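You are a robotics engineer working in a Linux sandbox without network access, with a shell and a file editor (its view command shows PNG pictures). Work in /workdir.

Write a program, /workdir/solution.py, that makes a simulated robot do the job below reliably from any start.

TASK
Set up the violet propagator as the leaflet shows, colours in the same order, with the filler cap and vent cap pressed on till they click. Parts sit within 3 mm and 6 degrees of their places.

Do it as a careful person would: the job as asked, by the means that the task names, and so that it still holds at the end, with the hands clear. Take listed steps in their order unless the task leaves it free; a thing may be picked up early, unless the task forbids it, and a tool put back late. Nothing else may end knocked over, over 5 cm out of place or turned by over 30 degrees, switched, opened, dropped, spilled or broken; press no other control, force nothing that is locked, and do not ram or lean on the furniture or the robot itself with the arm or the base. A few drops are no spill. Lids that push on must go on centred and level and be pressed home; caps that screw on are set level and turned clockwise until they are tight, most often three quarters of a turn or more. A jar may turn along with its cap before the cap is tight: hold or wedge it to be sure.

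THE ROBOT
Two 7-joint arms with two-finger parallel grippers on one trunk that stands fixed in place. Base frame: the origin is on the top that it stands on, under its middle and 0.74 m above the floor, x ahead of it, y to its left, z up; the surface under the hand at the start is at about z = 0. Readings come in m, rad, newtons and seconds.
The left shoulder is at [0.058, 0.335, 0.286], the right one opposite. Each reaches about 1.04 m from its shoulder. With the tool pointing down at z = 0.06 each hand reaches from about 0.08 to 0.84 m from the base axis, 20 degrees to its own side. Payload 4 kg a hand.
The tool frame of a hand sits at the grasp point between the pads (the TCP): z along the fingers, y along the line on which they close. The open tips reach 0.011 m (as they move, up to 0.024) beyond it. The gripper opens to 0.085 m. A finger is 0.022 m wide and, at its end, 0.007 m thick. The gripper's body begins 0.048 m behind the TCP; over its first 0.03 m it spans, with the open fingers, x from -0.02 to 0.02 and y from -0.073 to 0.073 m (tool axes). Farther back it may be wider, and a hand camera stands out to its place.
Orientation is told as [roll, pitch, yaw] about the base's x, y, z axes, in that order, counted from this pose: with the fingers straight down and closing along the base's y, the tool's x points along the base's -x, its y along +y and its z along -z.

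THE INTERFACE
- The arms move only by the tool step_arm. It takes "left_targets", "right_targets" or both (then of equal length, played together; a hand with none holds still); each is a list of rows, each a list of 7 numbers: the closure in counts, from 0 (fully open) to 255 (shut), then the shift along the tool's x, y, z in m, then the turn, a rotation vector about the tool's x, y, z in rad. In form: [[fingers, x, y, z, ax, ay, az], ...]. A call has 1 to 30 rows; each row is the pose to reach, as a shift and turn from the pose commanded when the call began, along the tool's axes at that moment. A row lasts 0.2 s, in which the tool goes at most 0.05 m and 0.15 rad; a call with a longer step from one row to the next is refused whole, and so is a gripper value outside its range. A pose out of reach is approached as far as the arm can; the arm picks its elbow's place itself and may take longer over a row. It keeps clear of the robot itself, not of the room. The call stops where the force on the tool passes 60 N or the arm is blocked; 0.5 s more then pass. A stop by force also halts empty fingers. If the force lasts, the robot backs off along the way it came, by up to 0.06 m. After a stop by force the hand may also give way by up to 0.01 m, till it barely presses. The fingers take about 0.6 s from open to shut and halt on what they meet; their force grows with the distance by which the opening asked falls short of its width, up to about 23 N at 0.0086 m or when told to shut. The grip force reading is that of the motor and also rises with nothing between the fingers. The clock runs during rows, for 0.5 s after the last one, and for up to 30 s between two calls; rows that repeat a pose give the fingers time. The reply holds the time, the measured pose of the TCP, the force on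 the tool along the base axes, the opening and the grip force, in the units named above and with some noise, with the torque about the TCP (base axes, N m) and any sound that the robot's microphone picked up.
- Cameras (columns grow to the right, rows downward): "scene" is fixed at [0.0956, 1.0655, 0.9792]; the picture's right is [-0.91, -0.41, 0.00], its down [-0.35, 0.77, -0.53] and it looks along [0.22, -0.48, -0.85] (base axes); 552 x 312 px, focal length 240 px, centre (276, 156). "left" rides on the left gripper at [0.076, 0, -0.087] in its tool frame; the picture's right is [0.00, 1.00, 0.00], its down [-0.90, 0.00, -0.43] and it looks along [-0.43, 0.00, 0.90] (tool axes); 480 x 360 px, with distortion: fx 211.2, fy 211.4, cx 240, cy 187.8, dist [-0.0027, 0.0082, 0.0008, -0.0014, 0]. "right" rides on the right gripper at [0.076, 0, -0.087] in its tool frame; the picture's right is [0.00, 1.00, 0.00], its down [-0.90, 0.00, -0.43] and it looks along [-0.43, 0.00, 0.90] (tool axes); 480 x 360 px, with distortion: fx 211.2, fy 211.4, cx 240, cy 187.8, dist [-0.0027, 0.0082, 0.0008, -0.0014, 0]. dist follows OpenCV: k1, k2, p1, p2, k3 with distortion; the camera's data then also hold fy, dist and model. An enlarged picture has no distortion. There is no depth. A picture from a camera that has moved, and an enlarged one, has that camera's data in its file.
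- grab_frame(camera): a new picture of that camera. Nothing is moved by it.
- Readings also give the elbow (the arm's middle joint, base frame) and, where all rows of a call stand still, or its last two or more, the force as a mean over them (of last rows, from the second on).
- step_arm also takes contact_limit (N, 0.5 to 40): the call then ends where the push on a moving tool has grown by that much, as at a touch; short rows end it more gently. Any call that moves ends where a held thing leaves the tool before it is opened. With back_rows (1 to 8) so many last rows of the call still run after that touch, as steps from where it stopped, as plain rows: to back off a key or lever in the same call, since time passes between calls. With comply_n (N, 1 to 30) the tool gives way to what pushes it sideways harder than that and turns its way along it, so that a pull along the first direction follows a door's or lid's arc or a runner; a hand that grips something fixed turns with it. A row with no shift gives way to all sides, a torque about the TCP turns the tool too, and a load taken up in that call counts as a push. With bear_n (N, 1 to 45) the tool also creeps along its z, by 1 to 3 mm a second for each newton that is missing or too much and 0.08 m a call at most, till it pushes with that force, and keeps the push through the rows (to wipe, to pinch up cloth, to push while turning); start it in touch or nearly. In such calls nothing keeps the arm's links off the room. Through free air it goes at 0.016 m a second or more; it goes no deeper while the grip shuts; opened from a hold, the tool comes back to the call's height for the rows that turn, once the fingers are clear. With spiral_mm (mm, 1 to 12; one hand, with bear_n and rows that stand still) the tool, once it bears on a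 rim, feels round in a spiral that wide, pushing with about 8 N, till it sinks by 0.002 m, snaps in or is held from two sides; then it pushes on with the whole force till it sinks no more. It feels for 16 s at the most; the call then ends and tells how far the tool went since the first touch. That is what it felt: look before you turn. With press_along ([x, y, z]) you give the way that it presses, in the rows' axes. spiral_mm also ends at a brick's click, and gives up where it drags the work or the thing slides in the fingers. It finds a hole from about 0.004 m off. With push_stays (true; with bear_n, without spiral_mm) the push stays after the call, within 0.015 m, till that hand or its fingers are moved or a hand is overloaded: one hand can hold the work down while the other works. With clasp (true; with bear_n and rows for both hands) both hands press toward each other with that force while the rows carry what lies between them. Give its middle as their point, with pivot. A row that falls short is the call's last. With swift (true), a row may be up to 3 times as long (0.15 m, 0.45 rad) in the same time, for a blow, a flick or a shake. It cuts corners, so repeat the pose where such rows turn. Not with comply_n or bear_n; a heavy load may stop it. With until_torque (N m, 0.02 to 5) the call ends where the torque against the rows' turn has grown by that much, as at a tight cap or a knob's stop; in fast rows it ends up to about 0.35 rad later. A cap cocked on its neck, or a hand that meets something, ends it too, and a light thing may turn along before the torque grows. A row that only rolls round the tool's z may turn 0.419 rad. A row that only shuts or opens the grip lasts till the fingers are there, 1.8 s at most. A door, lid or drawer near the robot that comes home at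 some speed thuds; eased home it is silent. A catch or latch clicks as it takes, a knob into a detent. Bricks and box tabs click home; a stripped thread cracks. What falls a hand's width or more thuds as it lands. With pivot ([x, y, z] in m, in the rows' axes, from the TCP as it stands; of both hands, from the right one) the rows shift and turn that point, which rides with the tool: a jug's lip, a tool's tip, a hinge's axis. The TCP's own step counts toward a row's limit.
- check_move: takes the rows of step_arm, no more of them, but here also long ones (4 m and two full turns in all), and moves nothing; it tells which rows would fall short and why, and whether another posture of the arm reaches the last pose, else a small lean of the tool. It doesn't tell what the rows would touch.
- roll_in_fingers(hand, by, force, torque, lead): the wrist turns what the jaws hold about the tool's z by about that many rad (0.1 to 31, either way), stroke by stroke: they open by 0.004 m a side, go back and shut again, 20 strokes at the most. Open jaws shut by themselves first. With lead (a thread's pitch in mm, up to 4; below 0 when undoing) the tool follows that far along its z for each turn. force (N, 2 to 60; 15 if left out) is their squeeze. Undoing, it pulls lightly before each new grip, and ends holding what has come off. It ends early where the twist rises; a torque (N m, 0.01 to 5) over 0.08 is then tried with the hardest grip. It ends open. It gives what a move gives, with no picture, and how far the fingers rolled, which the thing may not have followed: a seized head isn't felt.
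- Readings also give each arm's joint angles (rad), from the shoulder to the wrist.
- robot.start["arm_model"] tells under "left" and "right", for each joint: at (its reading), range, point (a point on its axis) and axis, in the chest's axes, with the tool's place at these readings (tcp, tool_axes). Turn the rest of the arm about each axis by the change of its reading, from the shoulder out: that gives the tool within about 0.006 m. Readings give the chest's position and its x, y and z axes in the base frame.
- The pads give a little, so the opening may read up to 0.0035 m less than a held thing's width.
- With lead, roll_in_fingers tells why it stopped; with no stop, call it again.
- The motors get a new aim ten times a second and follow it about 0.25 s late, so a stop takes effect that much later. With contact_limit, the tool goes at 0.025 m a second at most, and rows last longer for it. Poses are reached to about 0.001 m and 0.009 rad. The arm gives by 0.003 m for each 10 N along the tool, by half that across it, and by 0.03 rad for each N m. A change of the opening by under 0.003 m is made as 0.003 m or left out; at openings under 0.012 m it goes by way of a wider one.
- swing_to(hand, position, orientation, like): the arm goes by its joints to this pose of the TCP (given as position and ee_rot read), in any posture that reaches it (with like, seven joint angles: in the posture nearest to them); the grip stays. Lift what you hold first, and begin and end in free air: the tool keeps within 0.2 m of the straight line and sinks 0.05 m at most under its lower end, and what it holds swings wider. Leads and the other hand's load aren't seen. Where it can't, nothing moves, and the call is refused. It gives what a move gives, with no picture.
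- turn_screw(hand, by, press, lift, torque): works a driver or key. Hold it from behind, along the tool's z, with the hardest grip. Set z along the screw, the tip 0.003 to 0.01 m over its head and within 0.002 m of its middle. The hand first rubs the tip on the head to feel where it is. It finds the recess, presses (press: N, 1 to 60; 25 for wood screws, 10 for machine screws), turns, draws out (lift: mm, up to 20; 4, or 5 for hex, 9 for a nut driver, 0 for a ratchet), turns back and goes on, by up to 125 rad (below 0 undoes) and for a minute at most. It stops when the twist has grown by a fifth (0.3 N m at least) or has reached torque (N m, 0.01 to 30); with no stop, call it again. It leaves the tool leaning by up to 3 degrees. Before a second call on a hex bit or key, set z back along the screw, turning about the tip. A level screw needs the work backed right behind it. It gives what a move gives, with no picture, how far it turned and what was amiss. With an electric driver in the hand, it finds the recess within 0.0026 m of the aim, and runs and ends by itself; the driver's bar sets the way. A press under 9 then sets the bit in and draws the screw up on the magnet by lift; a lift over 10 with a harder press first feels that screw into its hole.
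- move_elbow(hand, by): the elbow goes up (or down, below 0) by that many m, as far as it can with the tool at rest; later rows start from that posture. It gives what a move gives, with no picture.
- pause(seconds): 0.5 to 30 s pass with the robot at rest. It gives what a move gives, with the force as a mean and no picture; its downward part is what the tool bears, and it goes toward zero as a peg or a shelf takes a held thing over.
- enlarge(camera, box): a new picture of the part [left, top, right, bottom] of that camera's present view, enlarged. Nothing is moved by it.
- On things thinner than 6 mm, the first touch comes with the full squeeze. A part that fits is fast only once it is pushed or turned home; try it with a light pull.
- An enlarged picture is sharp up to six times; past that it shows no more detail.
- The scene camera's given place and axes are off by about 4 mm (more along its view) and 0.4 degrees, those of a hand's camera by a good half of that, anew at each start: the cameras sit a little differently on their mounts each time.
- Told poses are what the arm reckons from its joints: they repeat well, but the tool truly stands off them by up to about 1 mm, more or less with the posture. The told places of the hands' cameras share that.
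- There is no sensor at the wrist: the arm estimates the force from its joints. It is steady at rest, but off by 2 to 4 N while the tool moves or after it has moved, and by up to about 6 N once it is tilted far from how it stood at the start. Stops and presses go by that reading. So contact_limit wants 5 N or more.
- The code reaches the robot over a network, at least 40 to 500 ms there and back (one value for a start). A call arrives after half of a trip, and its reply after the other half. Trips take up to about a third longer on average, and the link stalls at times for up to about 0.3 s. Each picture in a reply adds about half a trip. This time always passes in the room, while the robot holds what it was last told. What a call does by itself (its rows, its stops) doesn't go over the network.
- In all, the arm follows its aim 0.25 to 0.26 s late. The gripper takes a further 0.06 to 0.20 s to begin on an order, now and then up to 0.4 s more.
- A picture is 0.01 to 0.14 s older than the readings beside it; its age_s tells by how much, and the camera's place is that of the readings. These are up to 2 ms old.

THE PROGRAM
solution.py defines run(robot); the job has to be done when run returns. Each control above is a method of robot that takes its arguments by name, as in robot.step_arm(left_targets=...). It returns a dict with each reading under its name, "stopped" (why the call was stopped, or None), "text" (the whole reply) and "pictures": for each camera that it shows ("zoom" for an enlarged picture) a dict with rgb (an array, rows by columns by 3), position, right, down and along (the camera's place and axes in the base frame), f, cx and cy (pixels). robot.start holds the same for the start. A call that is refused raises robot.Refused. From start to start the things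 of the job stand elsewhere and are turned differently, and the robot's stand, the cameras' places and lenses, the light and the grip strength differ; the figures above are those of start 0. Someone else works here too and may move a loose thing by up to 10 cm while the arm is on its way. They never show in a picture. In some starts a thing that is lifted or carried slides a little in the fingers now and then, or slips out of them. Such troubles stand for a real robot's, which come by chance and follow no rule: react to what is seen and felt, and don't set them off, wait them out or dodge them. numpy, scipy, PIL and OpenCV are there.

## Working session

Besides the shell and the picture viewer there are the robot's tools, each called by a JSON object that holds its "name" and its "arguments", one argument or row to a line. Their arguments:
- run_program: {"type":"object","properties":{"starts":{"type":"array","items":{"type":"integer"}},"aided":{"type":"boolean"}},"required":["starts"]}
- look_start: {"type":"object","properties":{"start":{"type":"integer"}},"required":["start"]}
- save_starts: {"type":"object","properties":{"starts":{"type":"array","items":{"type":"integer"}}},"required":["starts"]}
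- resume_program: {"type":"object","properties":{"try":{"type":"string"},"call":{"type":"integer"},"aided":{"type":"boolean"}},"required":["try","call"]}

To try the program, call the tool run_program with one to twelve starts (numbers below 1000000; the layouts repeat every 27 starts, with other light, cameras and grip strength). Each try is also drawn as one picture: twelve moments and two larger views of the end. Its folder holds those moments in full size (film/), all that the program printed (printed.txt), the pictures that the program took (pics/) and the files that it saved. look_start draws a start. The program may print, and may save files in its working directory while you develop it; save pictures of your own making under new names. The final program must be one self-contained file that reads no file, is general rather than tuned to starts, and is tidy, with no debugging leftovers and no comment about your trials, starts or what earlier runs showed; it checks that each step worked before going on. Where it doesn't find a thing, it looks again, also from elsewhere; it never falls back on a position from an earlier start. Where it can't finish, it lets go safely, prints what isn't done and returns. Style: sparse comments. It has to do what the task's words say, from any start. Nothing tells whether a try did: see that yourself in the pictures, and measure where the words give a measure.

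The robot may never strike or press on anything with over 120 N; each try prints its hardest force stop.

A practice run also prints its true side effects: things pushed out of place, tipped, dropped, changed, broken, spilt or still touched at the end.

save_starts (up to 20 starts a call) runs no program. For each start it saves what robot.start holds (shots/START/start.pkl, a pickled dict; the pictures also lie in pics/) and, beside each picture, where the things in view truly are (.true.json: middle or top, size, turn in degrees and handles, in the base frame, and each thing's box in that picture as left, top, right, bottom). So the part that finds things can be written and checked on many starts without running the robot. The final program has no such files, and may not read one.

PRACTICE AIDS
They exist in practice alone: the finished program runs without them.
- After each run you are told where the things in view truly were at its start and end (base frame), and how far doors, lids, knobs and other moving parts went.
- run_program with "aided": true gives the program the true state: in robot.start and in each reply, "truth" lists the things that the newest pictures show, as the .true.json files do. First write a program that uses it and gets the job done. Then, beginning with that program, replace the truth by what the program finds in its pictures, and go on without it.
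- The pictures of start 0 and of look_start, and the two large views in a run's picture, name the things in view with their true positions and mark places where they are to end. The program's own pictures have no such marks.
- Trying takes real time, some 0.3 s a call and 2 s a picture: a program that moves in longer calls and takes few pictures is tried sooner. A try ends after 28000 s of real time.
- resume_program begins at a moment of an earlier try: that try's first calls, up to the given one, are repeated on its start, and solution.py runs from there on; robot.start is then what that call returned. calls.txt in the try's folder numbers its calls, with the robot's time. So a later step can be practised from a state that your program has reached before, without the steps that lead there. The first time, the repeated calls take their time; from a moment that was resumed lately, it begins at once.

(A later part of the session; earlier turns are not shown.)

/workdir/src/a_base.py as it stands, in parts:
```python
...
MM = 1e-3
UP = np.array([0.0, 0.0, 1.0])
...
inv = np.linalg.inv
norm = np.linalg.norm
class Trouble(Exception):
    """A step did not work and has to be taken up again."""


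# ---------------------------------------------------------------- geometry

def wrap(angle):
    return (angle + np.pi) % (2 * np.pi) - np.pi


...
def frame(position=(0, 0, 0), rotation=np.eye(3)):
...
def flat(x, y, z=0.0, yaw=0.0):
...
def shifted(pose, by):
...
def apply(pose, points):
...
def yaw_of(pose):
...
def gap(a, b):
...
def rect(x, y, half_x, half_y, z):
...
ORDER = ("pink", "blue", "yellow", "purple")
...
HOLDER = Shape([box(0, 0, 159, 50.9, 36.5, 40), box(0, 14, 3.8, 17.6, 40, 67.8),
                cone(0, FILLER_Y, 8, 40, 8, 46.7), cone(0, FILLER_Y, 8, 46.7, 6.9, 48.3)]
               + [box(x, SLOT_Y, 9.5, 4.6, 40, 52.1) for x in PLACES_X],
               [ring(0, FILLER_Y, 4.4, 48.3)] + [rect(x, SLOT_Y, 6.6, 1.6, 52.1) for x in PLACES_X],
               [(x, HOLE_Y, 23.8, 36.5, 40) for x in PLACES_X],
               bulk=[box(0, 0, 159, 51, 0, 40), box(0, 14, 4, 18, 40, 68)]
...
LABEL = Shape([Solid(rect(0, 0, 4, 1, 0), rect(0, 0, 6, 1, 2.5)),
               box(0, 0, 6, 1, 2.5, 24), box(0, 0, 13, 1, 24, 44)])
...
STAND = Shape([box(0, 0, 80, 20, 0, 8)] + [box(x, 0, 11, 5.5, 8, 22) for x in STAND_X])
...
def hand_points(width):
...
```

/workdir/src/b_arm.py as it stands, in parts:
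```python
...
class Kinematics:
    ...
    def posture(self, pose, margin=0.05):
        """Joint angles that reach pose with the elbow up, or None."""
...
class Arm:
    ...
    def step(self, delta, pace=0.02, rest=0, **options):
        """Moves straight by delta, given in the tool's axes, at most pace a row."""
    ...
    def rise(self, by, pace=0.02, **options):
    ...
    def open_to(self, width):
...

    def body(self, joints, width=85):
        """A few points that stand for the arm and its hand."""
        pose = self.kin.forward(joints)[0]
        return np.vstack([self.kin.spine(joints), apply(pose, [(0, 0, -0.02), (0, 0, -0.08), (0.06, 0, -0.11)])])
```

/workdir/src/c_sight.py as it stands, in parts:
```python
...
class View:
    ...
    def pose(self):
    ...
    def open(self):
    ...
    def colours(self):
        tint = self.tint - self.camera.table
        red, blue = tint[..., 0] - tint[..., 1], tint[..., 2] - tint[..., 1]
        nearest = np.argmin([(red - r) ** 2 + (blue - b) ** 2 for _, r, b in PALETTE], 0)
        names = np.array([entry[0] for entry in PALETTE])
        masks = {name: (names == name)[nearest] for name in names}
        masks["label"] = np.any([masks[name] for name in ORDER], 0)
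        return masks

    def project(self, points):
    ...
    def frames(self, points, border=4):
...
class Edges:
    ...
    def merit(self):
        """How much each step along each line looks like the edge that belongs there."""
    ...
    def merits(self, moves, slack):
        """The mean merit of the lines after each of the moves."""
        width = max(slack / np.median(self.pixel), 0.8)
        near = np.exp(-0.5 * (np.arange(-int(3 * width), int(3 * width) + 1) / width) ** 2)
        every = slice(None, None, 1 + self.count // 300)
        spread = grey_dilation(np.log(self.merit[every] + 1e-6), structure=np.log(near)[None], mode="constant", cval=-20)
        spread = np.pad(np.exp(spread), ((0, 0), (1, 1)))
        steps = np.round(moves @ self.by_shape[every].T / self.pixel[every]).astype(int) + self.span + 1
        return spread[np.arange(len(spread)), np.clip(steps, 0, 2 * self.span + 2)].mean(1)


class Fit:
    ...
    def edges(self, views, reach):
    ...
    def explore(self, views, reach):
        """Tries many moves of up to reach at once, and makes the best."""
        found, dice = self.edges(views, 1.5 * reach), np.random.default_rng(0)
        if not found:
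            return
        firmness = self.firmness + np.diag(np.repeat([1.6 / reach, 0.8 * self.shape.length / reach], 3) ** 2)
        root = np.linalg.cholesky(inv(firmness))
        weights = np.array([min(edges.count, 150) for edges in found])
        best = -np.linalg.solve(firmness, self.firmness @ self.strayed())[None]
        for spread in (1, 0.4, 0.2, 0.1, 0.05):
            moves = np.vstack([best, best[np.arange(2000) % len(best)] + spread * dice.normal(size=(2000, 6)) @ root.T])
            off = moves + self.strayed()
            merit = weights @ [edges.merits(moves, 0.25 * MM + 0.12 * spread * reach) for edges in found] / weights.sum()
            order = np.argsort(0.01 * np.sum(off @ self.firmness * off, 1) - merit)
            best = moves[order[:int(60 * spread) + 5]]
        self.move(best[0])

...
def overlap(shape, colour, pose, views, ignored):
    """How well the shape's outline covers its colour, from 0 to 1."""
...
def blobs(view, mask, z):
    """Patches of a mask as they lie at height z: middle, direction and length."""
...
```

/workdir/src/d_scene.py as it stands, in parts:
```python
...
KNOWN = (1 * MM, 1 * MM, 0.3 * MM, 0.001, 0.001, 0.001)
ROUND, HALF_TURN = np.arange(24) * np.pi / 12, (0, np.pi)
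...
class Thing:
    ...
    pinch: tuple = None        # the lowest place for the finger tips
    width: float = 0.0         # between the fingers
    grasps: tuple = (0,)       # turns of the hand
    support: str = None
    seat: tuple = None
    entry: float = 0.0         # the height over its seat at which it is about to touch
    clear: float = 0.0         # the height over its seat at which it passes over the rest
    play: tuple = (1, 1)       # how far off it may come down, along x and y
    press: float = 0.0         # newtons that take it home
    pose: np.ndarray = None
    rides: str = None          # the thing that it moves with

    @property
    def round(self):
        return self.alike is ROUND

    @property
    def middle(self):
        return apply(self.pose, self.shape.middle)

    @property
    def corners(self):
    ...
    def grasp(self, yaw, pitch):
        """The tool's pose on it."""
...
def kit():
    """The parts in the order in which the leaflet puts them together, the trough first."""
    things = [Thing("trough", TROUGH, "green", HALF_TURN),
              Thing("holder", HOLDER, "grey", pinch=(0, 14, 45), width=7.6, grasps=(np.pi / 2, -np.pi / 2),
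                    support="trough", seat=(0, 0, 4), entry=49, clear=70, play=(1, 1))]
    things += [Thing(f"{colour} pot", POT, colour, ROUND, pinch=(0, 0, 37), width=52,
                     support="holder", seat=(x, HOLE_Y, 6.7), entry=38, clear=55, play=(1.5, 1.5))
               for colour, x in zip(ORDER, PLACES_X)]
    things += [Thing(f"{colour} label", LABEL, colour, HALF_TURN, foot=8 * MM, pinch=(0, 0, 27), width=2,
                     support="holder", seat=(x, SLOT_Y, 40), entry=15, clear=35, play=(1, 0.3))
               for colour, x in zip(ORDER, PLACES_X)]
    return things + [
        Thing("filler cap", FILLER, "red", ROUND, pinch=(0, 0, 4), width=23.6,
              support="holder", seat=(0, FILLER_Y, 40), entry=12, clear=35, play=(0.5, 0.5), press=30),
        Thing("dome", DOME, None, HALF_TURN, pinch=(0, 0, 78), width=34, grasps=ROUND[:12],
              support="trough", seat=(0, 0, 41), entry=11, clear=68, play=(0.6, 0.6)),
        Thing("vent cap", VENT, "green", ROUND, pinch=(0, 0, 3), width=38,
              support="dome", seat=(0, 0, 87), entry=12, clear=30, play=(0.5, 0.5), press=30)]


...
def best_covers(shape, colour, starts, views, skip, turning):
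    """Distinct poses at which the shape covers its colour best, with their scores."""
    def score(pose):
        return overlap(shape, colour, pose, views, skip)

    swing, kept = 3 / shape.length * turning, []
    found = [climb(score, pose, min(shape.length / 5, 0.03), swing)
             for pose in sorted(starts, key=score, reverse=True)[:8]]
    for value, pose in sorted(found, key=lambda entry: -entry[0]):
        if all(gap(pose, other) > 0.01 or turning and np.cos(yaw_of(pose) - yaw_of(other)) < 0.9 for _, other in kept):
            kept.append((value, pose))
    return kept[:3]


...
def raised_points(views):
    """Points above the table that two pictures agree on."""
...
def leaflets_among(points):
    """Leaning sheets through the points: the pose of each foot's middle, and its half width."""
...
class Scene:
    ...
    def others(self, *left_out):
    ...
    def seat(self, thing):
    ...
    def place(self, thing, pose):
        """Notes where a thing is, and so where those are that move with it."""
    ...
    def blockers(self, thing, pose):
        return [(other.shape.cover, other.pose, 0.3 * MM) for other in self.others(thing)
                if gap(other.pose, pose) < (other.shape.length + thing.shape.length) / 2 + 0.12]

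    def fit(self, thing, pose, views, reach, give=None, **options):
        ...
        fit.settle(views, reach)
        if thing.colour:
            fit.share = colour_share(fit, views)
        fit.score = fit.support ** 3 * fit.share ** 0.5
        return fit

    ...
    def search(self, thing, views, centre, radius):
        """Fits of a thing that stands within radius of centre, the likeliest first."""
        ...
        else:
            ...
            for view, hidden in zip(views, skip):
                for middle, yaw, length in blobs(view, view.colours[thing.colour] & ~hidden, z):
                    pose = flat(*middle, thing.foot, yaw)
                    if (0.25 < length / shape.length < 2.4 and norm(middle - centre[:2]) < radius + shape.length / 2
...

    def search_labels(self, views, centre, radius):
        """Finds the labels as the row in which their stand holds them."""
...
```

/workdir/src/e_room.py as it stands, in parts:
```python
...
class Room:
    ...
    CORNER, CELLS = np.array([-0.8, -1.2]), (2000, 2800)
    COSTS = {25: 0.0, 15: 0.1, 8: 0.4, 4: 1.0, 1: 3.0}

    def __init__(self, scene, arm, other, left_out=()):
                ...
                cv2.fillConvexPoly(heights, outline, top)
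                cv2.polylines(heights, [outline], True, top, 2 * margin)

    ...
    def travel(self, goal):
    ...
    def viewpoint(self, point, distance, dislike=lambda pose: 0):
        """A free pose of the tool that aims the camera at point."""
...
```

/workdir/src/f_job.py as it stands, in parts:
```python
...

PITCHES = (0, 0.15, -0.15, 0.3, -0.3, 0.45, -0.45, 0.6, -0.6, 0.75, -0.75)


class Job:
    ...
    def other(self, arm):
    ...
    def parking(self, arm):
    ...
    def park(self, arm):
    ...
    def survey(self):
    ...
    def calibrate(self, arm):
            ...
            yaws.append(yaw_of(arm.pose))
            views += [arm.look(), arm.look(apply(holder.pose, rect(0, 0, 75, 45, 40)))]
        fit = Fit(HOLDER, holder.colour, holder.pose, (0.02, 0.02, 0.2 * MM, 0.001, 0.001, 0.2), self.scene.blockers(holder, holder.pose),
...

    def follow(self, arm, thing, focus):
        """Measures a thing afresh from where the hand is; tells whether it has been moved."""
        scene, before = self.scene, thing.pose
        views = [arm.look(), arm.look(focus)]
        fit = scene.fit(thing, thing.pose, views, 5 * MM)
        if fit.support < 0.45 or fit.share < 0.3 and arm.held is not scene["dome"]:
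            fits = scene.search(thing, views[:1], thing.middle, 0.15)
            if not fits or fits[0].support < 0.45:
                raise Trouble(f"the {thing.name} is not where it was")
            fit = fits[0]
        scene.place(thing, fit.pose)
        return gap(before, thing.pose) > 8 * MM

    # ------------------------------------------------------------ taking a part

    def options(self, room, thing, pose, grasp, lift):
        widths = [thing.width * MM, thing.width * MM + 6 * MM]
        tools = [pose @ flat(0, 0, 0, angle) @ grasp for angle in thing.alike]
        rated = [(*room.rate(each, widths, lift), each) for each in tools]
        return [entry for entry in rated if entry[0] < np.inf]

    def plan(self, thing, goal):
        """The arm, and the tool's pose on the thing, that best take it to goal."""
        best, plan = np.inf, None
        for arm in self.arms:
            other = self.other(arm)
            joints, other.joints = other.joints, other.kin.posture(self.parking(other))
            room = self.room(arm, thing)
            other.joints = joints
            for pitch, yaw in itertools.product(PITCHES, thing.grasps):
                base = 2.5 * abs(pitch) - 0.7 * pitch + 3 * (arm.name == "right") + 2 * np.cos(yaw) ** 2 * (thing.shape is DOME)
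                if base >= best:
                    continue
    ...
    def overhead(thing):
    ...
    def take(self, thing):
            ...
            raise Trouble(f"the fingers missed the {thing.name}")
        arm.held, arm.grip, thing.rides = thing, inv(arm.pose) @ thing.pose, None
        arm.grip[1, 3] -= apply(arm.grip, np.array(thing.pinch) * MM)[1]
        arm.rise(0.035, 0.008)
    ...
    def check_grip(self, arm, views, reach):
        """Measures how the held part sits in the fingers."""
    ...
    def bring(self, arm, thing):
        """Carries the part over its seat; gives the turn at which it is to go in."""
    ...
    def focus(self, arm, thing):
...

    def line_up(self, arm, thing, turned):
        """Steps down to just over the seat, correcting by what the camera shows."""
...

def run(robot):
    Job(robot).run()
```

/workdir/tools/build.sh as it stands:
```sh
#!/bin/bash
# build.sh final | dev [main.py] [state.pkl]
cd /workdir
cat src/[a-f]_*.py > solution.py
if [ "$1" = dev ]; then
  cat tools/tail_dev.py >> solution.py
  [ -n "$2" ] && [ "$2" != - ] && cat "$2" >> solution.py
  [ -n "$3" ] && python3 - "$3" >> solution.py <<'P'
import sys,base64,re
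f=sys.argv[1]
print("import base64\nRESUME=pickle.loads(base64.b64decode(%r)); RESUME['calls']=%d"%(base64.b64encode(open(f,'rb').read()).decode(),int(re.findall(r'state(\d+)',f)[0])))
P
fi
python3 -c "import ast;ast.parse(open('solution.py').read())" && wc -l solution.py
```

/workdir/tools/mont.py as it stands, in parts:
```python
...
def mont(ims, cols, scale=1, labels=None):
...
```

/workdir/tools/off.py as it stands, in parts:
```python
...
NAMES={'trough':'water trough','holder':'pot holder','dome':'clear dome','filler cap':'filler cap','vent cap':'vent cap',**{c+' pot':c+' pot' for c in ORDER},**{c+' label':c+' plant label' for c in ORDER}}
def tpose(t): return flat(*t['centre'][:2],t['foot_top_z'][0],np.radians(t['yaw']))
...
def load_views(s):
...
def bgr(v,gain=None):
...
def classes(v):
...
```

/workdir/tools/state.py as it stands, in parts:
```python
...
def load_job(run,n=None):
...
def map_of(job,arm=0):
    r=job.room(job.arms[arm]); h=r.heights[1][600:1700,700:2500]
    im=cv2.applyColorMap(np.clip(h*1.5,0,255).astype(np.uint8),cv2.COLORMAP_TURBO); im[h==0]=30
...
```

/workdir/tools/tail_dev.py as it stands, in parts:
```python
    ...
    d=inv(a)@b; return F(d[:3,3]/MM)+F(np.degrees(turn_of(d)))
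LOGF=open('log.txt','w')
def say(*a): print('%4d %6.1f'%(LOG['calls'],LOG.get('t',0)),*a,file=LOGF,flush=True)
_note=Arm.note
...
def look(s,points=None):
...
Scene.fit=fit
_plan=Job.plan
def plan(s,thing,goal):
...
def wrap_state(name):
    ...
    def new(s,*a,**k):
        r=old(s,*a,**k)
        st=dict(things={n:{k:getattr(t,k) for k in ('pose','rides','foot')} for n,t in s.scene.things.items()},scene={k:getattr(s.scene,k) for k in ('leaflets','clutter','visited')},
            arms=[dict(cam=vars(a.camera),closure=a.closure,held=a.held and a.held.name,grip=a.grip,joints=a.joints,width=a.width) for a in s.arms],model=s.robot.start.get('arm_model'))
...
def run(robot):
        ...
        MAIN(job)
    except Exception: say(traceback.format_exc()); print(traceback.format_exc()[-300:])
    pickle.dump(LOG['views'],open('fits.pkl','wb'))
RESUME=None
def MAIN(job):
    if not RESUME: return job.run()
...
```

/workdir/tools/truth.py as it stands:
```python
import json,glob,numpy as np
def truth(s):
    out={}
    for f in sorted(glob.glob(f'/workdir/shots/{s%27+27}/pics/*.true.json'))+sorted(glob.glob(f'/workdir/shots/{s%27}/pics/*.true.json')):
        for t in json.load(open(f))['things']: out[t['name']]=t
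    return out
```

View /workdir/v/f.png

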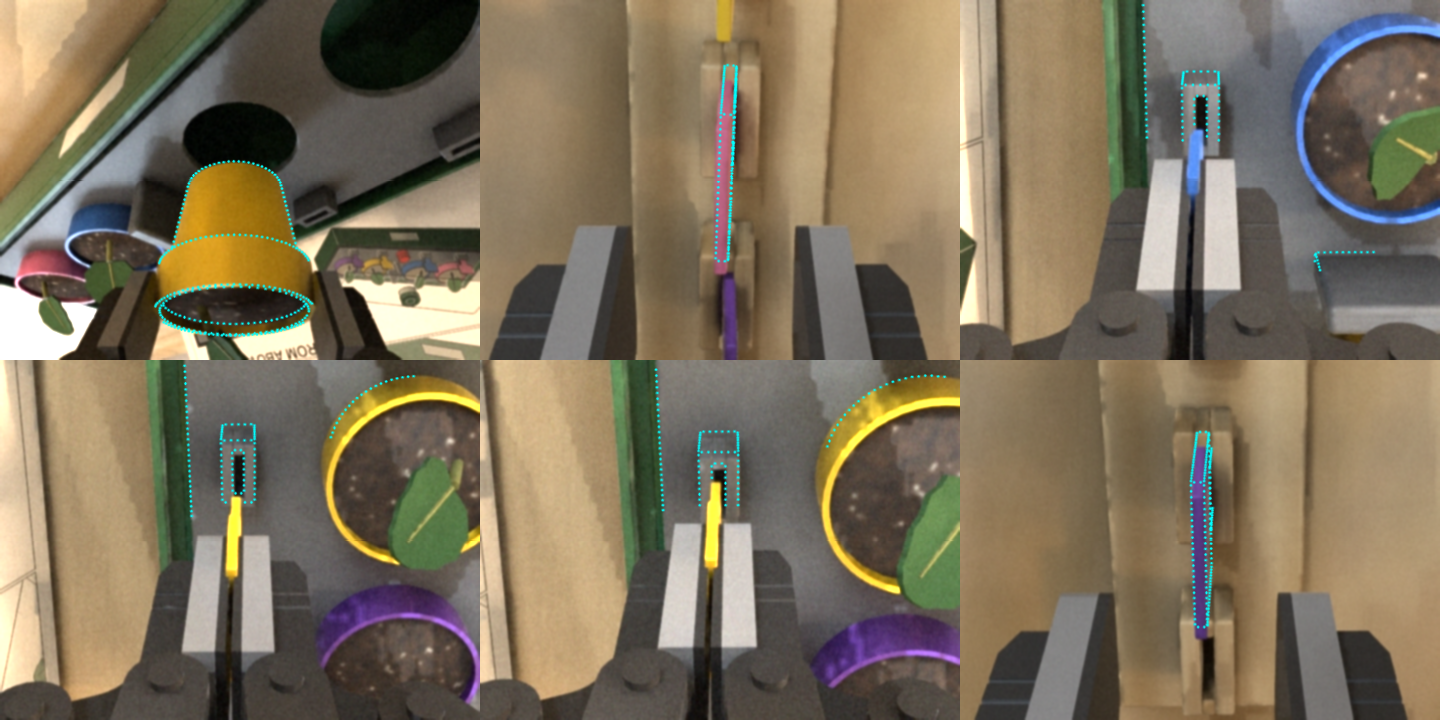

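```bash
cd /workdir; python3 - <<'P'
s=open('src/c_sight.py').read()
s=s.replace('''        """The mean merit of the lines after each of the moves."""''','''        """The merit of each line after each of the moves."""''')
s=s.replace('''        every = slice(None, None, 1 + self.count // 300)
        spread = grey_dilation(np.log(self.merit[every] + 1e-6), structure=np.log(near)[None], mode="constant", cval=-20)''','''        spread = grey_dilation(np.log(self.merit + 1e-6), structure=np.log(near)[None], mode="constant", cval=-20)''')
s=s.replace("moves @ self.by_shape[every].T / self.pixel[every])","moves @ self.by_shape.T / self.pixel)").replace("2 * self.span + 2)].mean(1)","2 * self.span + 2)]")
s=s.replace('''        weights = np.array([min(edges.count, 150) for edges in found])
''','''        # Edges that run in a rare direction count for more.
        slopes = np.vstack([edges.by_shape for edges in found])
        weights = np.sum(slopes @ inv(slopes.T @ slopes / MM ** 2 + firmness) * slopes, 1) ** 0.7
''')
s=s.replace("merit = weights @ [edges.merits(moves, 0.25 * MM + 0.12 * spread * reach) for edges in found] / weights.sum()","merit = np.hstack([edges.merits(moves, 0.25 * MM + 0.12 * spread * reach) for edges in found]) @ weights / weights.sum()")
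s=s.replace("np.arange(2000) % len(best)] + spread * dice.normal(size=(2000, 6))","np.arange(1500) % len(best)] + spread * dice.normal(size=(1500, 6))")
open('src/c_sight.py','w').write(s)
P
cd tools; python3 t_refit.py 016_start2; cat > t_find.py <<'P'
import sys,time
from off import *
def dpose(thing,pose,t):
    tp=tpose(t); d=(pose[:2,3]-tp[:2,3])/MM
    y=0 if thing.round else np.degrees(wrap((yaw_of(pose)-yaw_of(tp))*len(thing.alike))/len(thing.alike))
    return norm(d),y
for s in map(int,sys.argv[1:]):
    t0=time.time(); cam,V=load_views(s); T=truth(s); sc=Scene(); sc.leaflets=leaflets_among(raised_points(V)); c=np.array([.3,.35,0]); out=[]
    for th in sc.things.values():
        if th.shape in (LABEL,STAND): continue
        fits=sc.search(th,V,c,.85)
        if not fits: out.append(th.name+' NONE'); continue
        sc.place(th,fits[0].pose); d,y=dpose(th,th.pose,T[NAMES[th.name]])
        alt=[f.score for f in fits[1:] if gap(f.pose,fits[0].pose)>.03]
        out.append('%s %.0f/%.0f %.2f%s'%(th.name[:3],d,y,fits[0].score,'(%.2f)'%alt[0] if alt else '')+('!!!' if d>12 or abs(y)>5 else ''))
    ok=sc.search_labels(V,c,.85)
    out.append('lab '+(str([round(dpose(sc[k+' label'],sc[k+' label'].pose,T[k+' plant label'])[0]) for k in ORDER]) if ok else 'NONE'))
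    print(s,'|'.join(out),'%.0fs'%(time.time()-t0))
P
python3 t_find.py 0 4 7 9 12 & python3 t_find.py 16 21 23 24 25; wait
```

```text
29 yellow pot sup [0.7,0.78,0.78,0.78] scatter [1.3,0.,0.,0.] vs old 1.4 [419.2,406.3,65.5] 122.6
31 yellow pot sup [0.82,0.82,0.82,0.82] scatter [0.,0.,0.,0.] vs old 3.0 [420.4,409.,52.4] 122.0
33 yellow pot sup [0.85,0.85,0.85,0.85] scatter [0.,0.,0.,0.] vs old 3.2 [418.6,410.,48.8] 122.1
44 pink label sup [0.79,0.79,0.83,0.8] scatter [0.7,0.7,0.,1.1] vs old 0.0 [402.3,21.6,8.] 105.1
53 pink label sup [0.93,0.93,0.86,0.95] scatter [1.8,1.8,3.4,0.] vs old 2.7 [475.9,242.6,47.1] 91.6
54 blue label sup [1.,1.,1.,0.86] scatter [0.,0.,0.,5.8] vs old 0.0 [379.,98.,8.] 106.6
56 holder sup [0.82,0.79,0.81,0.82] scatter [0.,0.8,0.,0.] vs old 0.0 [434.8,361.3,4.9] 92.4
57 blue label sup [0.87,0.85,0.87,0.85] scatter [0.,0.9,0.,0.9] vs old 0.0 [472.8,313.4,79.] 92.8
58 holder sup [0.7,0.74,0.7,0.69] scatter [1.,0.,1.,1.] vs old 0.0 [434.7,360.9,4.4] 92.4
59 blue label sup [0.81,0.81,0.81,0.86] scatter [0.8,0.8,0.8,0.] vs old 0.9 [472.8,315.4,62.8] 92.4
61 blue label sup [0.91,0.81,0.91,0.91] scatter [0.,3.2,0.1,0.1] vs old 0.1 [472.7,316.7,43.7] 92.8
64 holder sup [0.76,0.76,0.77,0.69] scatter [0.,0.,0.,1.3] vs old 1.3 [434.8,360.9,4.4] 92.3
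66 holder sup [0.64,0.64,0.79,0.79] scatter [1.3,1.3,0.,0.] vs old 1.3 [434.9,359.7,4.2] 92.4
68 holder sup [0.7,0.71,0.71,0.91] scatter [1.5,1.5,1.5,0.] vs old 1.5 [434.8,359.4,4.2] 92.4
72 purple label sup [0.91,0.91,0.81,0.9] scatter [0.,0.,2.4,0.] vs old 0.1 [390.4,57.9,8.] 107.0
83 purple label sup [0.99,0.99,0.99,1.] scatter [2.4,2.4,2.3,0.] vs old 2.4 [466.7,477.6,46.6] 92.0
time 0.07
16 tro 2/-1 0.57(0.04)|hol 1/0 0.38(0.01)|pin 0/0 0.36(0.01)|blu 1/0 0.37(0.01)|yel 1/0 0.23(0.03)|pur 2/0 0.42(0.00)|fil 0/0 0.59(0.01)|dom 4/0 0.59|ven 1/0 0.49(0.07)|lab [1, 1, 2, 3] 19s
21 tro 6/0 0.28|hol 4/-0 0.23(0.01)|pin 7/0 0.25(0.01)|blu 5/0 0.21(0.00)|yel 4/0 0.06(0.01)|pur 5/0 0.11(0.00)|fil 5/0 0.22(0.00)|dom 5/-0 0.30|ven 2/0 0.29(0.21)|lab [3, 160, 4, 2] 16s
23 tro 2/0 0.36(0.03)|hol 2/0 0.31(0.00)|pin 0/0 0.25(0.00)|blu 0/0 0.27(0.01)|yel 1/0 0.25(0.02)|pur 2/0 0.20(0.01)|fil 1/0 0.36(0.00)|dom 6/0 0.39|ven 1/0 0.40(0.09)|lab [2, 2, 3, 3] 18s
0 tro 3/-0 0.29|hol 2/0 0.18(0.00)|pin 1/0 0.13(0.02)|blu 3/0 0.17(0.00)|yel 1/0 0.16(0.03)|pur 1/0 0.23(0.00)|fil 1/0 0.41(0.02)|dom 3/1 0.24|ven 2/0 0.21(0.07)|lab [1, 1, 0, 2] 20s
4 tro 2/0 0.26|hol 1512/55 0.00(0.00)!!!|pin 2/0 0.22(0.00)|blu 3/0 0.12(0.00)|yel 2/0 0.10(0.01)|pur 2/0 0.32(0.00)|fil 4/0 0.39(0.04)|dom 1/0 0.20|ven 1/0 0.40(0.11)|lab [1, 2, 2, 2] 17s
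7 tro 3/1 0.36(0.04)|hol 2/-0 0.34(0.04)|pin 3/0 0.19(0.01)|blu 4/0 0.16(0.00)|yel 2/0 0.15(0.04)|pur 4/0 0.22(0.02)|fil 2/0 0.21(0.03)|dom 4/0 0.35|ven 3/0 0.43(0.06)|lab [2, 1, 2, 3] 21s
9 tro 4/0 0.17(0.01)|hol 4/-0 0.11(0.00)|pin 4/0 0.12(0.01)|blu 3/0 0.09(0.00)|yel 2/0 0.05(0.02)|pur 4/0 0.14(0.00)|fil 6/0 0.08(0.03)|dom 8/0 0.22|ven 7/0 0.17(0.13)|lab [3, 3, 3, 4] 16sTraceback (most recent call last):
  File "/workdir/tools/t_find.py", line 13, in <module>
    sc.place(th,fits[0].pose); d,y=dpose(th,th.pose,T[NAMES[th.name]])
                                                    ~^^^^^^^^^^^^^^^^
KeyError: 'filler cap'
Traceback (most recent call last):
  File "/workdir/tools/t_find.py", line 17, in <module>
    out.append('lab '+(str([round(dpose(sc[k+' label'],sc[k+' label'].pose,T[k+' plant label'])[0]) for k in ORDER]) if ok else 'NONE'))
                                                                           ~^^^^^^^^^^^^^^^^^^
KeyError: 'pink plant label'
```

```bash
cd /workdir/tools; cat > t.py <<'P'
from state import *
job=load_job('016_start2'); th=job.scene['filler cap']; arm=job.arms[0]; o=job.arms[1]; o.joints=o.kin.posture(job.parking(o))
room=job.room(arm,th)
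for p in PITCHES:
    g=th.grasp(0,p); a=job.options(room,th,th.pose,g,job.overhead(th)); b=job.options(room,th,job.scene.seat(th),g,th.clear*MM)
    print(p,len(a),len(b),min([x[0] for x in a]+[99]),min([x[0] for x in b]+[99]))
print(job.scene['holder'].pose.round(4), job.scene.seat(th).round(4))
P
python3 t.py; cat truth.py
```

```text
0 0 0 99 99
0.15 0 1 99 3.0
-0.15 0 1 99 3.0
0.3 0 2 99 3.0
-0.3 0 1 99 3.0
0.45 0 1 99 4.31393489152719
-0.45 2 0 1.5358953050100794 99
0.6 0 0 99 99
-0.6 9 0 0.4607604410241848 99
0.75 0 0 99 99
-0.75 10 0 0.1 99
[[-3.900e-02 -9.992e-01 -7.000e-04  4.350e-01]
 [ 9.992e-01 -3.900e-02 -3.000e-04  3.599e-01]
 [ 3.000e-04 -7.000e-04  1.000e+00  4.300e-03]
 [ 0.000e+00  0.000e+00  0.000e+00  1.000e+00]] [[-3.900e-02 -9.992e-01 -7.000e-04  4.689e-01]
 [ 9.992e-01 -3.900e-02 -3.000e-04  3.613e-01]
 [ 3.000e-04 -7.000e-04  1.000e+00  4.430e-02]
 [ 0.000e+00  0.000e+00  0.000e+00  1.000e+00]]
import json,glob,numpy as np
def truth(s):
    out={}
    for f in sorted(glob.glob(f'/workdir/shots/{s%27+27}/pics/*.true.json'))+sorted(glob.glob(f'/workdir/shots/{s%27}/pics/*.true.json')):
        for t in json.load(open(f))['things']: out[t['name']]=t
    return out
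```

```bash
cd /workdir/tools; cat > t.py <<'P'
from state import *
job=load_job('016_start2'); th=job.scene['filler cap']; arm=job.arms[0]; o=job.arms[1]; o.joints=o.kin.posture(job.parking(o))
sc=job.scene
for t in sc.things.values():
    if t.rides=='trough' and t.support: t.pose=sc.seat(t)
room=job.room(arm,th); S=sc.seat(th)
def clear(pose,w):
    hand=hand_points(w); P=apply(pose,hand); best=99,None
    for t in sc.others(th):
        for k,s in enumerate(t.shape.bulk):
            d=(apply(inv(t.pose),P)@s.normals.T-s.offsets).max(1)/MM
            if d.min()<best[0]: best=d.min(),t.name
    return best
for z in (4,6,8):
  th.pinch=(0,0,z)
  for p in (0,.3,-.3):
    print(z,p,' '.join('%.0f%s'%(lambda b:(b[0],b[1][0]))(min(clear(S@flat(0,0,0,a)@th.grasp(0,p),w) for w in (24,30))) for a in ROUND))
P
python3 t.py
```

```text
4 0 2t 0t -0h 0t 1b 1b 1b 1y 1y 0t -0h 0t 2t 0t -0h 0t 1b 1b 1b 1y 1y 0t -0h 0t
4 0.3 1y 1h -2h -1h -0y 1b 1b 1y -0b -1h -2h 1h 1b -0t -0t -1b -1b 1b 4h 1y -1y -1y -0t -0t
4 -0.3 1b -0t -0t -1b -1b 1b 4h 1y -1y -1y -0t -0t 1y 1h -2h -1h -0y 1b 1b 1y -0b -1h -2h 1h
6 0 2t 1h -0h 2t 1b 3b 3b 3y 1y 2t -0h 1h 2t 1h -0h 2t 1b 3b 3b 3y 1y 2t -0h 1h
6 0.3 2t 1h -2h -1y 1y 3b 3b 3y 1b -1b -2h 1h 2t 1h 1b -1b -0b 3b 6h 3y -0y -1y 1y 1h
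6 -0.3 2t 1h 1b -1b -0b 3b 6h 3y -0y -1y 1y 1h 2t 1h -2h -1y 1y 3b 3b 3y 1b -1b -2h 1h
8 0 3h 1h -0h 3h 1b 4b 5b 4y 1y 3h -0h 1h 3h 1h -0h 3h 1b 4b 5b 4y 1y 3h -0h 1h
8 0.3 3h 1h -2h -1y 2y 4y 5b 4b 2b -1b -2h 1h 3h 1h 1h -1b 1b 4b 6y 4y 1y -1y 1h 1h
8 -0.3 3h 1h 1h -1b 1b 4b 6y 4y 1y -1y 1h 1h 3h 1h -2h -1y 2y 4y 5b 4b 2b -1b -2h 1h
```

```bash
cd /workdir; python3 - <<'P'
s=open('src/c_sight.py').read()
s=s.replace('''        masks["label"] = np.any([masks[name] for name in ORDER], 0)
''','''        masks["label"] = np.any([masks[name] for name in ORDER], 0)
        masks["dark"] = tint.mean(2) < -0.1
''')
open('src/c_sight.py','w').write(s)
s=open('src/d_scene.py').read()
s=s.replace('''                for middle, yaw, length in blobs(view, view.colours[thing.colour] & ~hidden, z):
''','''                own = view.colours[thing.colour] & ~hidden
                for middle, yaw, length in [*blobs(view, own, z), *blobs(view, own & view.colours["dark"], z)]:
''')
s=s.replace("FILLER, \"red\", ROUND, pinch=(0, 0, 4)","FILLER, \"red\", ROUND, pinch=(0, 0, 7)")
s=s.replace('''        return [(other.shape.cover, other.pose, 0.3 * MM) for other in self.others(thing)''','''        return [(other.shape.cover, other.pose, 0.3 * MM if other.held else 1 * MM) for other in self.others(thing)''')
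s=s.replace('''    rides: str = None          # the thing that it moves with
''','''    rides: str = None          # the thing that it moves with
    held: bool = False
    done: bool = False
''')
open('src/d_scene.py','w').write(s)
s=open('src/e_room.py').read()
s=s.replace("COSTS = {25: 0.0, 15: 0.1, 8: 0.4, 4: 1.0, 1: 3.0}","COSTS = {25: 0.0, 15: 0.1, 8: 0.4, 4: 1.0, 2: 2.0, 0: 5.0}").replace("cv2.polylines(heights, [outline], True, top, 2 * margin)","cv2.polylines(heights, [outline], True, top, max(1, 2 * margin))")
open('src/e_room.py','w').write(s)
s=open('tools/state.py').read().replace("heights[1]","heights[0]")
open('tools/state.py','w').write(s)
s=open('tools/t_find.py').read()
s=s.replace("T=truth(s);","T=truth(s); T={**{n:dict(centre=[0,0,0],foot_top_z=[0,0],yaw=0) for n in NAMES.values()},**T};")
open('tools/t_find.py','w').write(s)

s=open('src/f_job.py').read()
old=s[s.index('    def follow('):s.index('    # ------------------------------------------------------------ taking a part')]
new='''    def follow(self, arm, thing, focus):
        """Measures a thing afresh from where the hand is; tells whether it has been moved."""
        scene, before = self.scene, thing.pose
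        views = arm.look_twice(focus)
        fits = [scene.fit(thing, thing.pose, views, 5 * MM)]
        if fits[0].score < 0.35:
            fits += [scene.fit(thing, fit.pose, views, 2 * MM) for fit in scene.search(thing, views[:1], thing.middle, 0.15)]
        fit = max(fits, key=lambda fit: fit.score)
        if fit.score < 0.1:
            raise Lost(thing)
        scene.place(thing, fit.pose)
        return gap(before, thing.pose) > 8 * MM

    def seek(self, thing):
        """Looks for a thing from several sides of where it last was."""
        arm = next((arm for arm in self.arms if arm.held), None) or min(
            self.arms, key=lambda arm: gap(arm.pose, thing.pose) + (not arm.camera.calibrated))
        centre, yaws, views = thing.middle * (1, 1, 0), [], []
        thing.pose = None
        for _ in range(3):
            room = self.room(arm)
            room.travel(room.viewpoint(centre, 0.36, lambda pose: sum(
                2 * max(0, np.cos(yaw_of(pose) - yaw)) for yaw in yaws)))
            yaws.append(yaw_of(arm.pose))
            views.append(arm.look())
            fits = self.scene.search(thing, views, centre, 0.35)
            if fits and fits[0].score > 0.1:
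                thing.pose = fits[0].pose
                return
        raise Trouble(f"the {thing.name} is nowhere to be seen")

'''
s=s.replace(old,new)
s=s.replace('''        arm.held, arm.grip, thing.rides = thing, inv(arm.pose) @ thing.pose, None
''','''        arm.held, arm.grip, thing.rides, thing.held = thing, inv(arm.pose) @ thing.pose, None, True
''')
old=s[s.index('    def line_up('):s.index('def run(robot)')]
new='''    def line_up(self, arm, thing, turned, nudge):
        """Steps down to just over the seat, correcting by what the camera shows; gives the height left."""
        scene, support = self.scene, self.scene[thing.support]
        foot = thing.shape.corners[thing.shape.corners[:, 2] < thing.shape.low[2] + 1 * MM]
        for attempt in range(6):
            view = arm.look(self.focus(arm, thing))
            self.check_grip(arm, [view], 3 * MM)
            scene.place(support, scene.fit(support, support.pose, [view], 2 * MM, KNOWN).pose)
            seat = scene.seat(thing) @ frame(nudge) @ turned
            off = apply(inv(seat) @ thing.pose, foot) - foot
            height, aside = off[:, 2].min(), np.abs(off[:, :2]).max(0)
            if height < (thing.entry + 5) * MM and np.all(aside < np.array(thing.play) * MM * (1 + attempt / 2)):
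                return off[:, 2].mean()
            hover = 0.5 if (thing.entry + 2.2) * MM < height < (thing.entry + 6) * MM else 3.5
            arm.step(inv(view.tool) @ shifted(seat, UP * (thing.entry + hover) * MM) @ inv(arm.grip), 0.006)
        raise Trouble(f"the {thing.name} cannot be lined up")

    def lower(self, arm, height):
        """Goes down till the held part bears on something; gives the height that is left."""
        floor = arm.pose[2, 3] - height
        if height > 0.02:
            arm.rise(0.008 - height, 0.004, contact_limit=6)
        if not arm.stopped:
            arm.rise(floor - 4 * MM - arm.pose[2, 3], 0.0012, contact_limit=6)
        return arm.pose[2, 3] - floor

    def press(self, arm, thing):
        for force in (thing.press, 38):
            arm.rise(-0.02, 0.0012, contact_limit=force)
            if "snap" in arm.text or "click" in arm.text:
                return
        raise Trouble(f"the {thing.name} did not click")

    def release(self, arm):
        thing = arm.held
        thing.pose = arm.pose @ arm.grip
        arm.open_to(thing.width * MM + 6 * MM)
        arm.held, thing.held = None, False
        arm.rise(self.overhead(thing), 0.01)

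    def set_in(self, arm, thing):
        scene, turned = self.scene, self.bring(arm, thing)
        for nudge in NUDGES:
            height = self.line_up(arm, thing, turned, nudge * np.array([*thing.play, 0]) * MM)
            left = self.lower(arm, height)
            if left < thing.home * MM:
                break
            arm.rise(thing.entry * MM + 3 * MM - left, 0.005)
        else:
            raise Trouble(f"the {thing.name} does not go in")
        if thing.press:
            self.press(arm, thing)
        self.release(arm)
        seat = scene.seat(thing) @ turned
        thing.pose, thing.foot, thing.rides = seat, scene[thing.support].foot + thing.seat[2] * MM, "trough"
        fit = scene.fit(thing, seat, [arm.look(thing.corners)], 3 * MM, (2 * MM,) * 3 + (0.04,) * 3, rest=seat)
        thing.done = True

    def install(self, thing):
        for _ in range(3):
            try:
                return self.set_in(next((arm for arm in self.arms if arm.held), None) or self.take(thing), thing)
            except Lost as lost:
                print(lost)
                self.seek(lost.thing)
            except Trouble as trouble:
                print(trouble)
                for arm in self.arms:
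                    if arm.held and arm.width < max(thing.width * MM - 6 * MM, 0.8 * MM):
                        thing.pose, thing.held, arm.held = arm.pose @ arm.grip, False, None
                        self.seek(thing)
        raise Trouble(f"the {thing.name} could not be put in its place")

    def run(self):
        self.survey()
        self.assemble()

    def assemble(self):
        for thing in self.scene.things.values():
            if thing.support and not thing.done:
                self.install(thing)
        for arm in self.arms:
            self.park(arm)


'''
s=s.replace(old,new)
s=s.replace('''0.75, -0.75)
''','''0.75, -0.75)
NUDGES = np.array([(0, 0, 0), (0, 0, 0), (0, 2, 0), (0, -2, 0), (2, 0, 0), (-2, 0, 0)])
''',1)
s=s.replace("views += [arm.look(), arm.look(apply(holder.pose, rect(0, 0, 75, 45, 40)))]","views += arm.look_twice(apply(holder.pose, rect(0, 0, 75, 45, 40)))")
open('src/f_job.py','w').write(s)

s=open('src/a_base.py').read()
s=s.replace('''    """A step did not work and has to be taken up again."""
''','''    """A step did not work and has to be taken up again."""


class Lost(Trouble):
    def __init__(self, thing):
        super().__init__(f"the {thing.name} is not where it was")
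        self.thing = thing
''')
open('src/a_base.py','w').write(s)
s=open('src/b_arm.py').read()
s=s.replace('''    def body(self''','''    def look_twice(self, points):
        """The whole view, and an enlarged one where that shows more."""
        near = self.look(points)
        return [self.look(), near] if near.f > 260 else [near]

    def body(self''')
open('src/b_arm.py','w').write(s)
s=open('src/d_scene.py').read()
s=s.replace('''    press: float = 0.0 ''','''    home: float = 3.5          # it is in, if it first bears no higher over its seat
    press: float = 0.0 ''')
s=s.replace("play=(0.5, 0.5), press=30","play=(0.5, 0.5), home=5, press=30")
s=s.replace('''        if thing.colour:
            fit.share''','''        if thing.colour and not self["dome"].held:
            fit.share''')
s=s.replace("entry=12, clear=35","entry=10, clear=35").replace("entry=12, clear=30","entry=10, clear=30").replace("entry=15, clear=35","entry=14, clear=35").replace("entry=38, clear=55","entry=36, clear=55").replace("entry=49","entry=47").replace("entry=11, clear=68","entry=9, clear=68")
open('src/d_scene.py','w').write(s)

s=open('tools/tail_dev.py').read()
s=s.replace("('pose','rides','foot')","('pose','rides','foot','held','done')")
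s=s[:s.index('def MAIN(job):')]+'''def MAIN(job): job.assemble() if RESUME else job.run()
'''
s=s.replace("LOGF=open('log.txt','w')\n","LOGF=open('log.txt','w'); _print=print\ndef print(*a,**k):\n    if k: return _print(*a,**k)\n    _print(*a); say('PRINT',*a)\n")
s=s.replace("except Exception: say(traceback.format_exc()); print(traceback.format_exc()[-300:])","except Exception: say(traceback.format_exc()); _print(traceback.format_exc()[-160:])")
s=s.replace("_plan=Job.plan","""_lower=Job.lower
def lower(s,arm,h):
    r=_lower(s,arm,h); say('  LEFT %.1f of %.1f'%(r/MM,h/MM),arm.held.name); return r
Job.lower=lower
_plan=Job.plan""")
open('tools/tail_dev.py','w').write(s)
P
cd tools; python3 t_find.py 4 12 & python3 t_find.py 24 25; wait; cd ..; tools/build.sh dev
```

```text
4 tro 2/0 0.26|hol 1173/128 0.01(0.00)!!!|pin 2/0 0.22(0.00)|blu 3/0 0.12(0.00)|yel 2/0 0.10(0.01)|pur 2/0 0.32(0.00)|fil 4/0 0.39(0.04)|dom 1/0 0.20|ven 1/0 0.40(0.11)|lab [1, 2, 2, 2] 18s
12 tro 4/-0 0.30(0.01)|hol 3/-0 0.37(0.00)|pin 5/0 0.24(0.01)|blu 5/0 0.23(0.01)|yel 6/0 0.21(0.01)|pur 6/0 0.32(0.00)|fil 4/0 0.42|dom 4/-0 0.44|ven 4/0 0.31(0.22)|lab [231, 266, 246, 223] 15s
24 tro 2/0 0.28(0.02)|hol 3/0 0.34(0.01)|pin 1/0 0.23(0.00)|blu 2/0 0.05(0.00)|yel 3/0 0.13(0.01)|pur 2/0 0.12(0.00)|fil 654/0 0.38(0.06)!!!|dom 2/1 0.43|ven 2/0 0.31(0.09)|lab [1, 3, 0, 4] 18s
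25 tro 0/0 0.39(0.04)|hol 1/0 0.40(0.00)|pin 1/0 0.32(0.00)|blu 2/0 0.31(0.00)|yel 1/0 0.10(0.00)|pur 1/0 0.27(0.00)|fil 1/0 0.31(0.03)|dom 1/-0 0.38|ven 1/0 0.50(0.13)|lab [1, 0, 2, 1] 16s
1546 solution.py
```

```bash
cd /workdir/tools; cat > t.py <<'P'
from off import *
cam,V=load_views(4); T=truth(4); sc=Scene(); th=sc['holder']; p=tpose(T['pot holder'])
ims=[]
for k,v in enumerate(V):
    if v.frames(apply(p,HOLDER.corners)).mean()>.4:
        c=classes(v); c[v.colours['dark']]//=2; ims+= [bgr(v),c]
print(len(ims)); skip=[~v.open for v in V]
print([overlap(HOLDER,'grey',p@flat(0,0,0,a),V,skip) for a in (0,np.pi)])
cv2.imwrite('/workdir/v/f.png',mont(ims[:6],3 if len(ims)>4 else 2,.8))
P
python3 t.py
```

```text
10
[np.float64(0.7729245175288341), np.float64(0.5906133333333333)]
```

View /workdir/v/f.png

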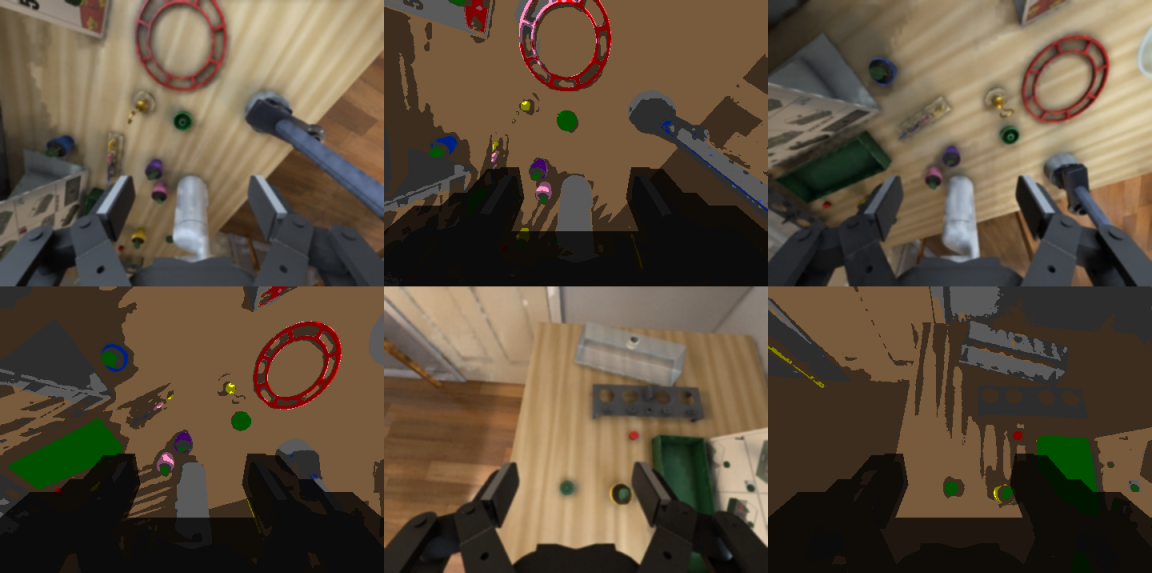

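```bash
cd /workdir; python3 - <<'P'
s=open('src/c_sight.py').read()
s=s.replace('''        masks["dark"] = tint.mean(2) < -0.1
''','')
open('src/c_sight.py','w').write(s)
s=open('src/d_scene.py').read()
s=s.replace('''                own = view.colours[thing.colour] & ~hidden
                for middle, yaw, length in [*blobs(view, own, z), *blobs(view, own & view.colours["dark"], z)]:
''','''                own, light = view.colours[thing.colour] & ~hidden, (view.tint - view.camera.table).mean(2)
                patches = [own & (light < limit) for limit in ((9, -0.15, -0.5) if thing.colour == "grey" else (9,))]
                for middle, yaw, length in itertools.chain(*(blobs(view, patch, z) for patch in patches)):
''')
s=s.replace("for pose in sorted(starts, key=score, reverse=True)[:8]]","for pose in sorted(starts, key=score, reverse=True)[:8 + 4 * turning]]")
open('src/d_scene.py','w').write(s)
P
cd tools; python3 t_find.py 4 0 9 & python3 t_find.py 7 21 23; wait; cd ..; tools/build.sh dev
```

```text
7 tro 3/1 0.36(0.04)|hol 2/-0 0.35(0.02)|pin 3/0 0.19(0.01)|blu 4/0 0.16(0.00)|yel 2/0 0.15(0.04)|pur 4/0 0.22(0.00)|fil 2/0 0.21(0.03)|dom 4/0 0.35|ven 3/0 0.43(0.06)|lab [2, 1, 2, 3] 21s
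21 tro 6/0 0.28|hol 4/-0 0.24(0.01)|pin 7/0 0.25(0.01)|blu 5/0 0.21(0.00)|yel 4/0 0.06(0.01)|pur 5/0 0.11(0.00)|fil 5/0 0.22(0.00)|dom 5/-0 0.30|ven 2/0 0.29(0.21)|lab [3, 160, 4, 2] 18s
23 tro 2/0 0.36(0.03)|hol 2/0 0.31(0.00)|pin 0/0 0.25(0.00)|blu 0/0 0.27(0.01)|yel 1/0 0.25(0.02)|pur 2/0 0.20(0.00)|fil 1/0 0.36(0.00)|dom 6/0 0.40|ven 1/0 0.40(0.09)|lab [2, 2, 3, 3] 18s
4 tro 2/0 0.26|hol 4/-0 0.24(0.00)|pin 2/0 0.22(0.00)|blu 3/0 0.12(0.00)|yel 2/0 0.10(0.01)|pur 2/0 0.32(0.00)|fil 4/0 0.39(0.04)|dom 2/0 0.20|ven 1/0 0.40(0.11)|lab [1, 2, 2, 2] 21s
0 tro 3/-0 0.29|hol 2/0 0.18(0.01)|pin 1/0 0.13(0.02)|blu 3/0 0.17(0.00)|yel 1/0 0.16(0.03)|pur 1/0 0.23(0.00)|fil 1/0 0.41(0.02)|dom 3/1 0.24|ven 2/0 0.21(0.07)|lab [1, 1, 0, 2] 20s
9 tro 4/0 0.17(0.01)|hol 4/-0 0.11(0.00)|pin 4/0 0.12(0.01)|blu 3/0 0.09(0.00)|yel 2/0 0.05(0.02)|pur 4/0 0.13(0.00)|fil 6/0 0.08(0.03)|dom 8/0 0.22|ven 7/0 0.17(0.13)|lab [3, 3, 3, 4] 19s
1546 solution.py
```

```bash
cd /workdir; df -h . | tail -1; du -sh runs/016_start2; python3 - <<'P'
s=open('tools/tail_dev.py').read()
s=s.replace("_plan=Job.plan","""_sweep=Job.sweep
def sweep(s,arm):
    V=_sweep(s,arm)
    if not os.path.exists('survey.pkl'): pickle.dump((s.robot.start.get('arm_model'),None,[v.raw[0] for v in V]),open('survey.pkl','wb'))
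    return V
Job.sweep=sweep
_plan=Job.plan""")
open('tools/tail_dev.py','w').write(s)
P
tools/build.sh dev
```

```text
/dev/vda        252G  2.1G   80G   3% /
70M	runs/016_start2
1552 solution.py
```

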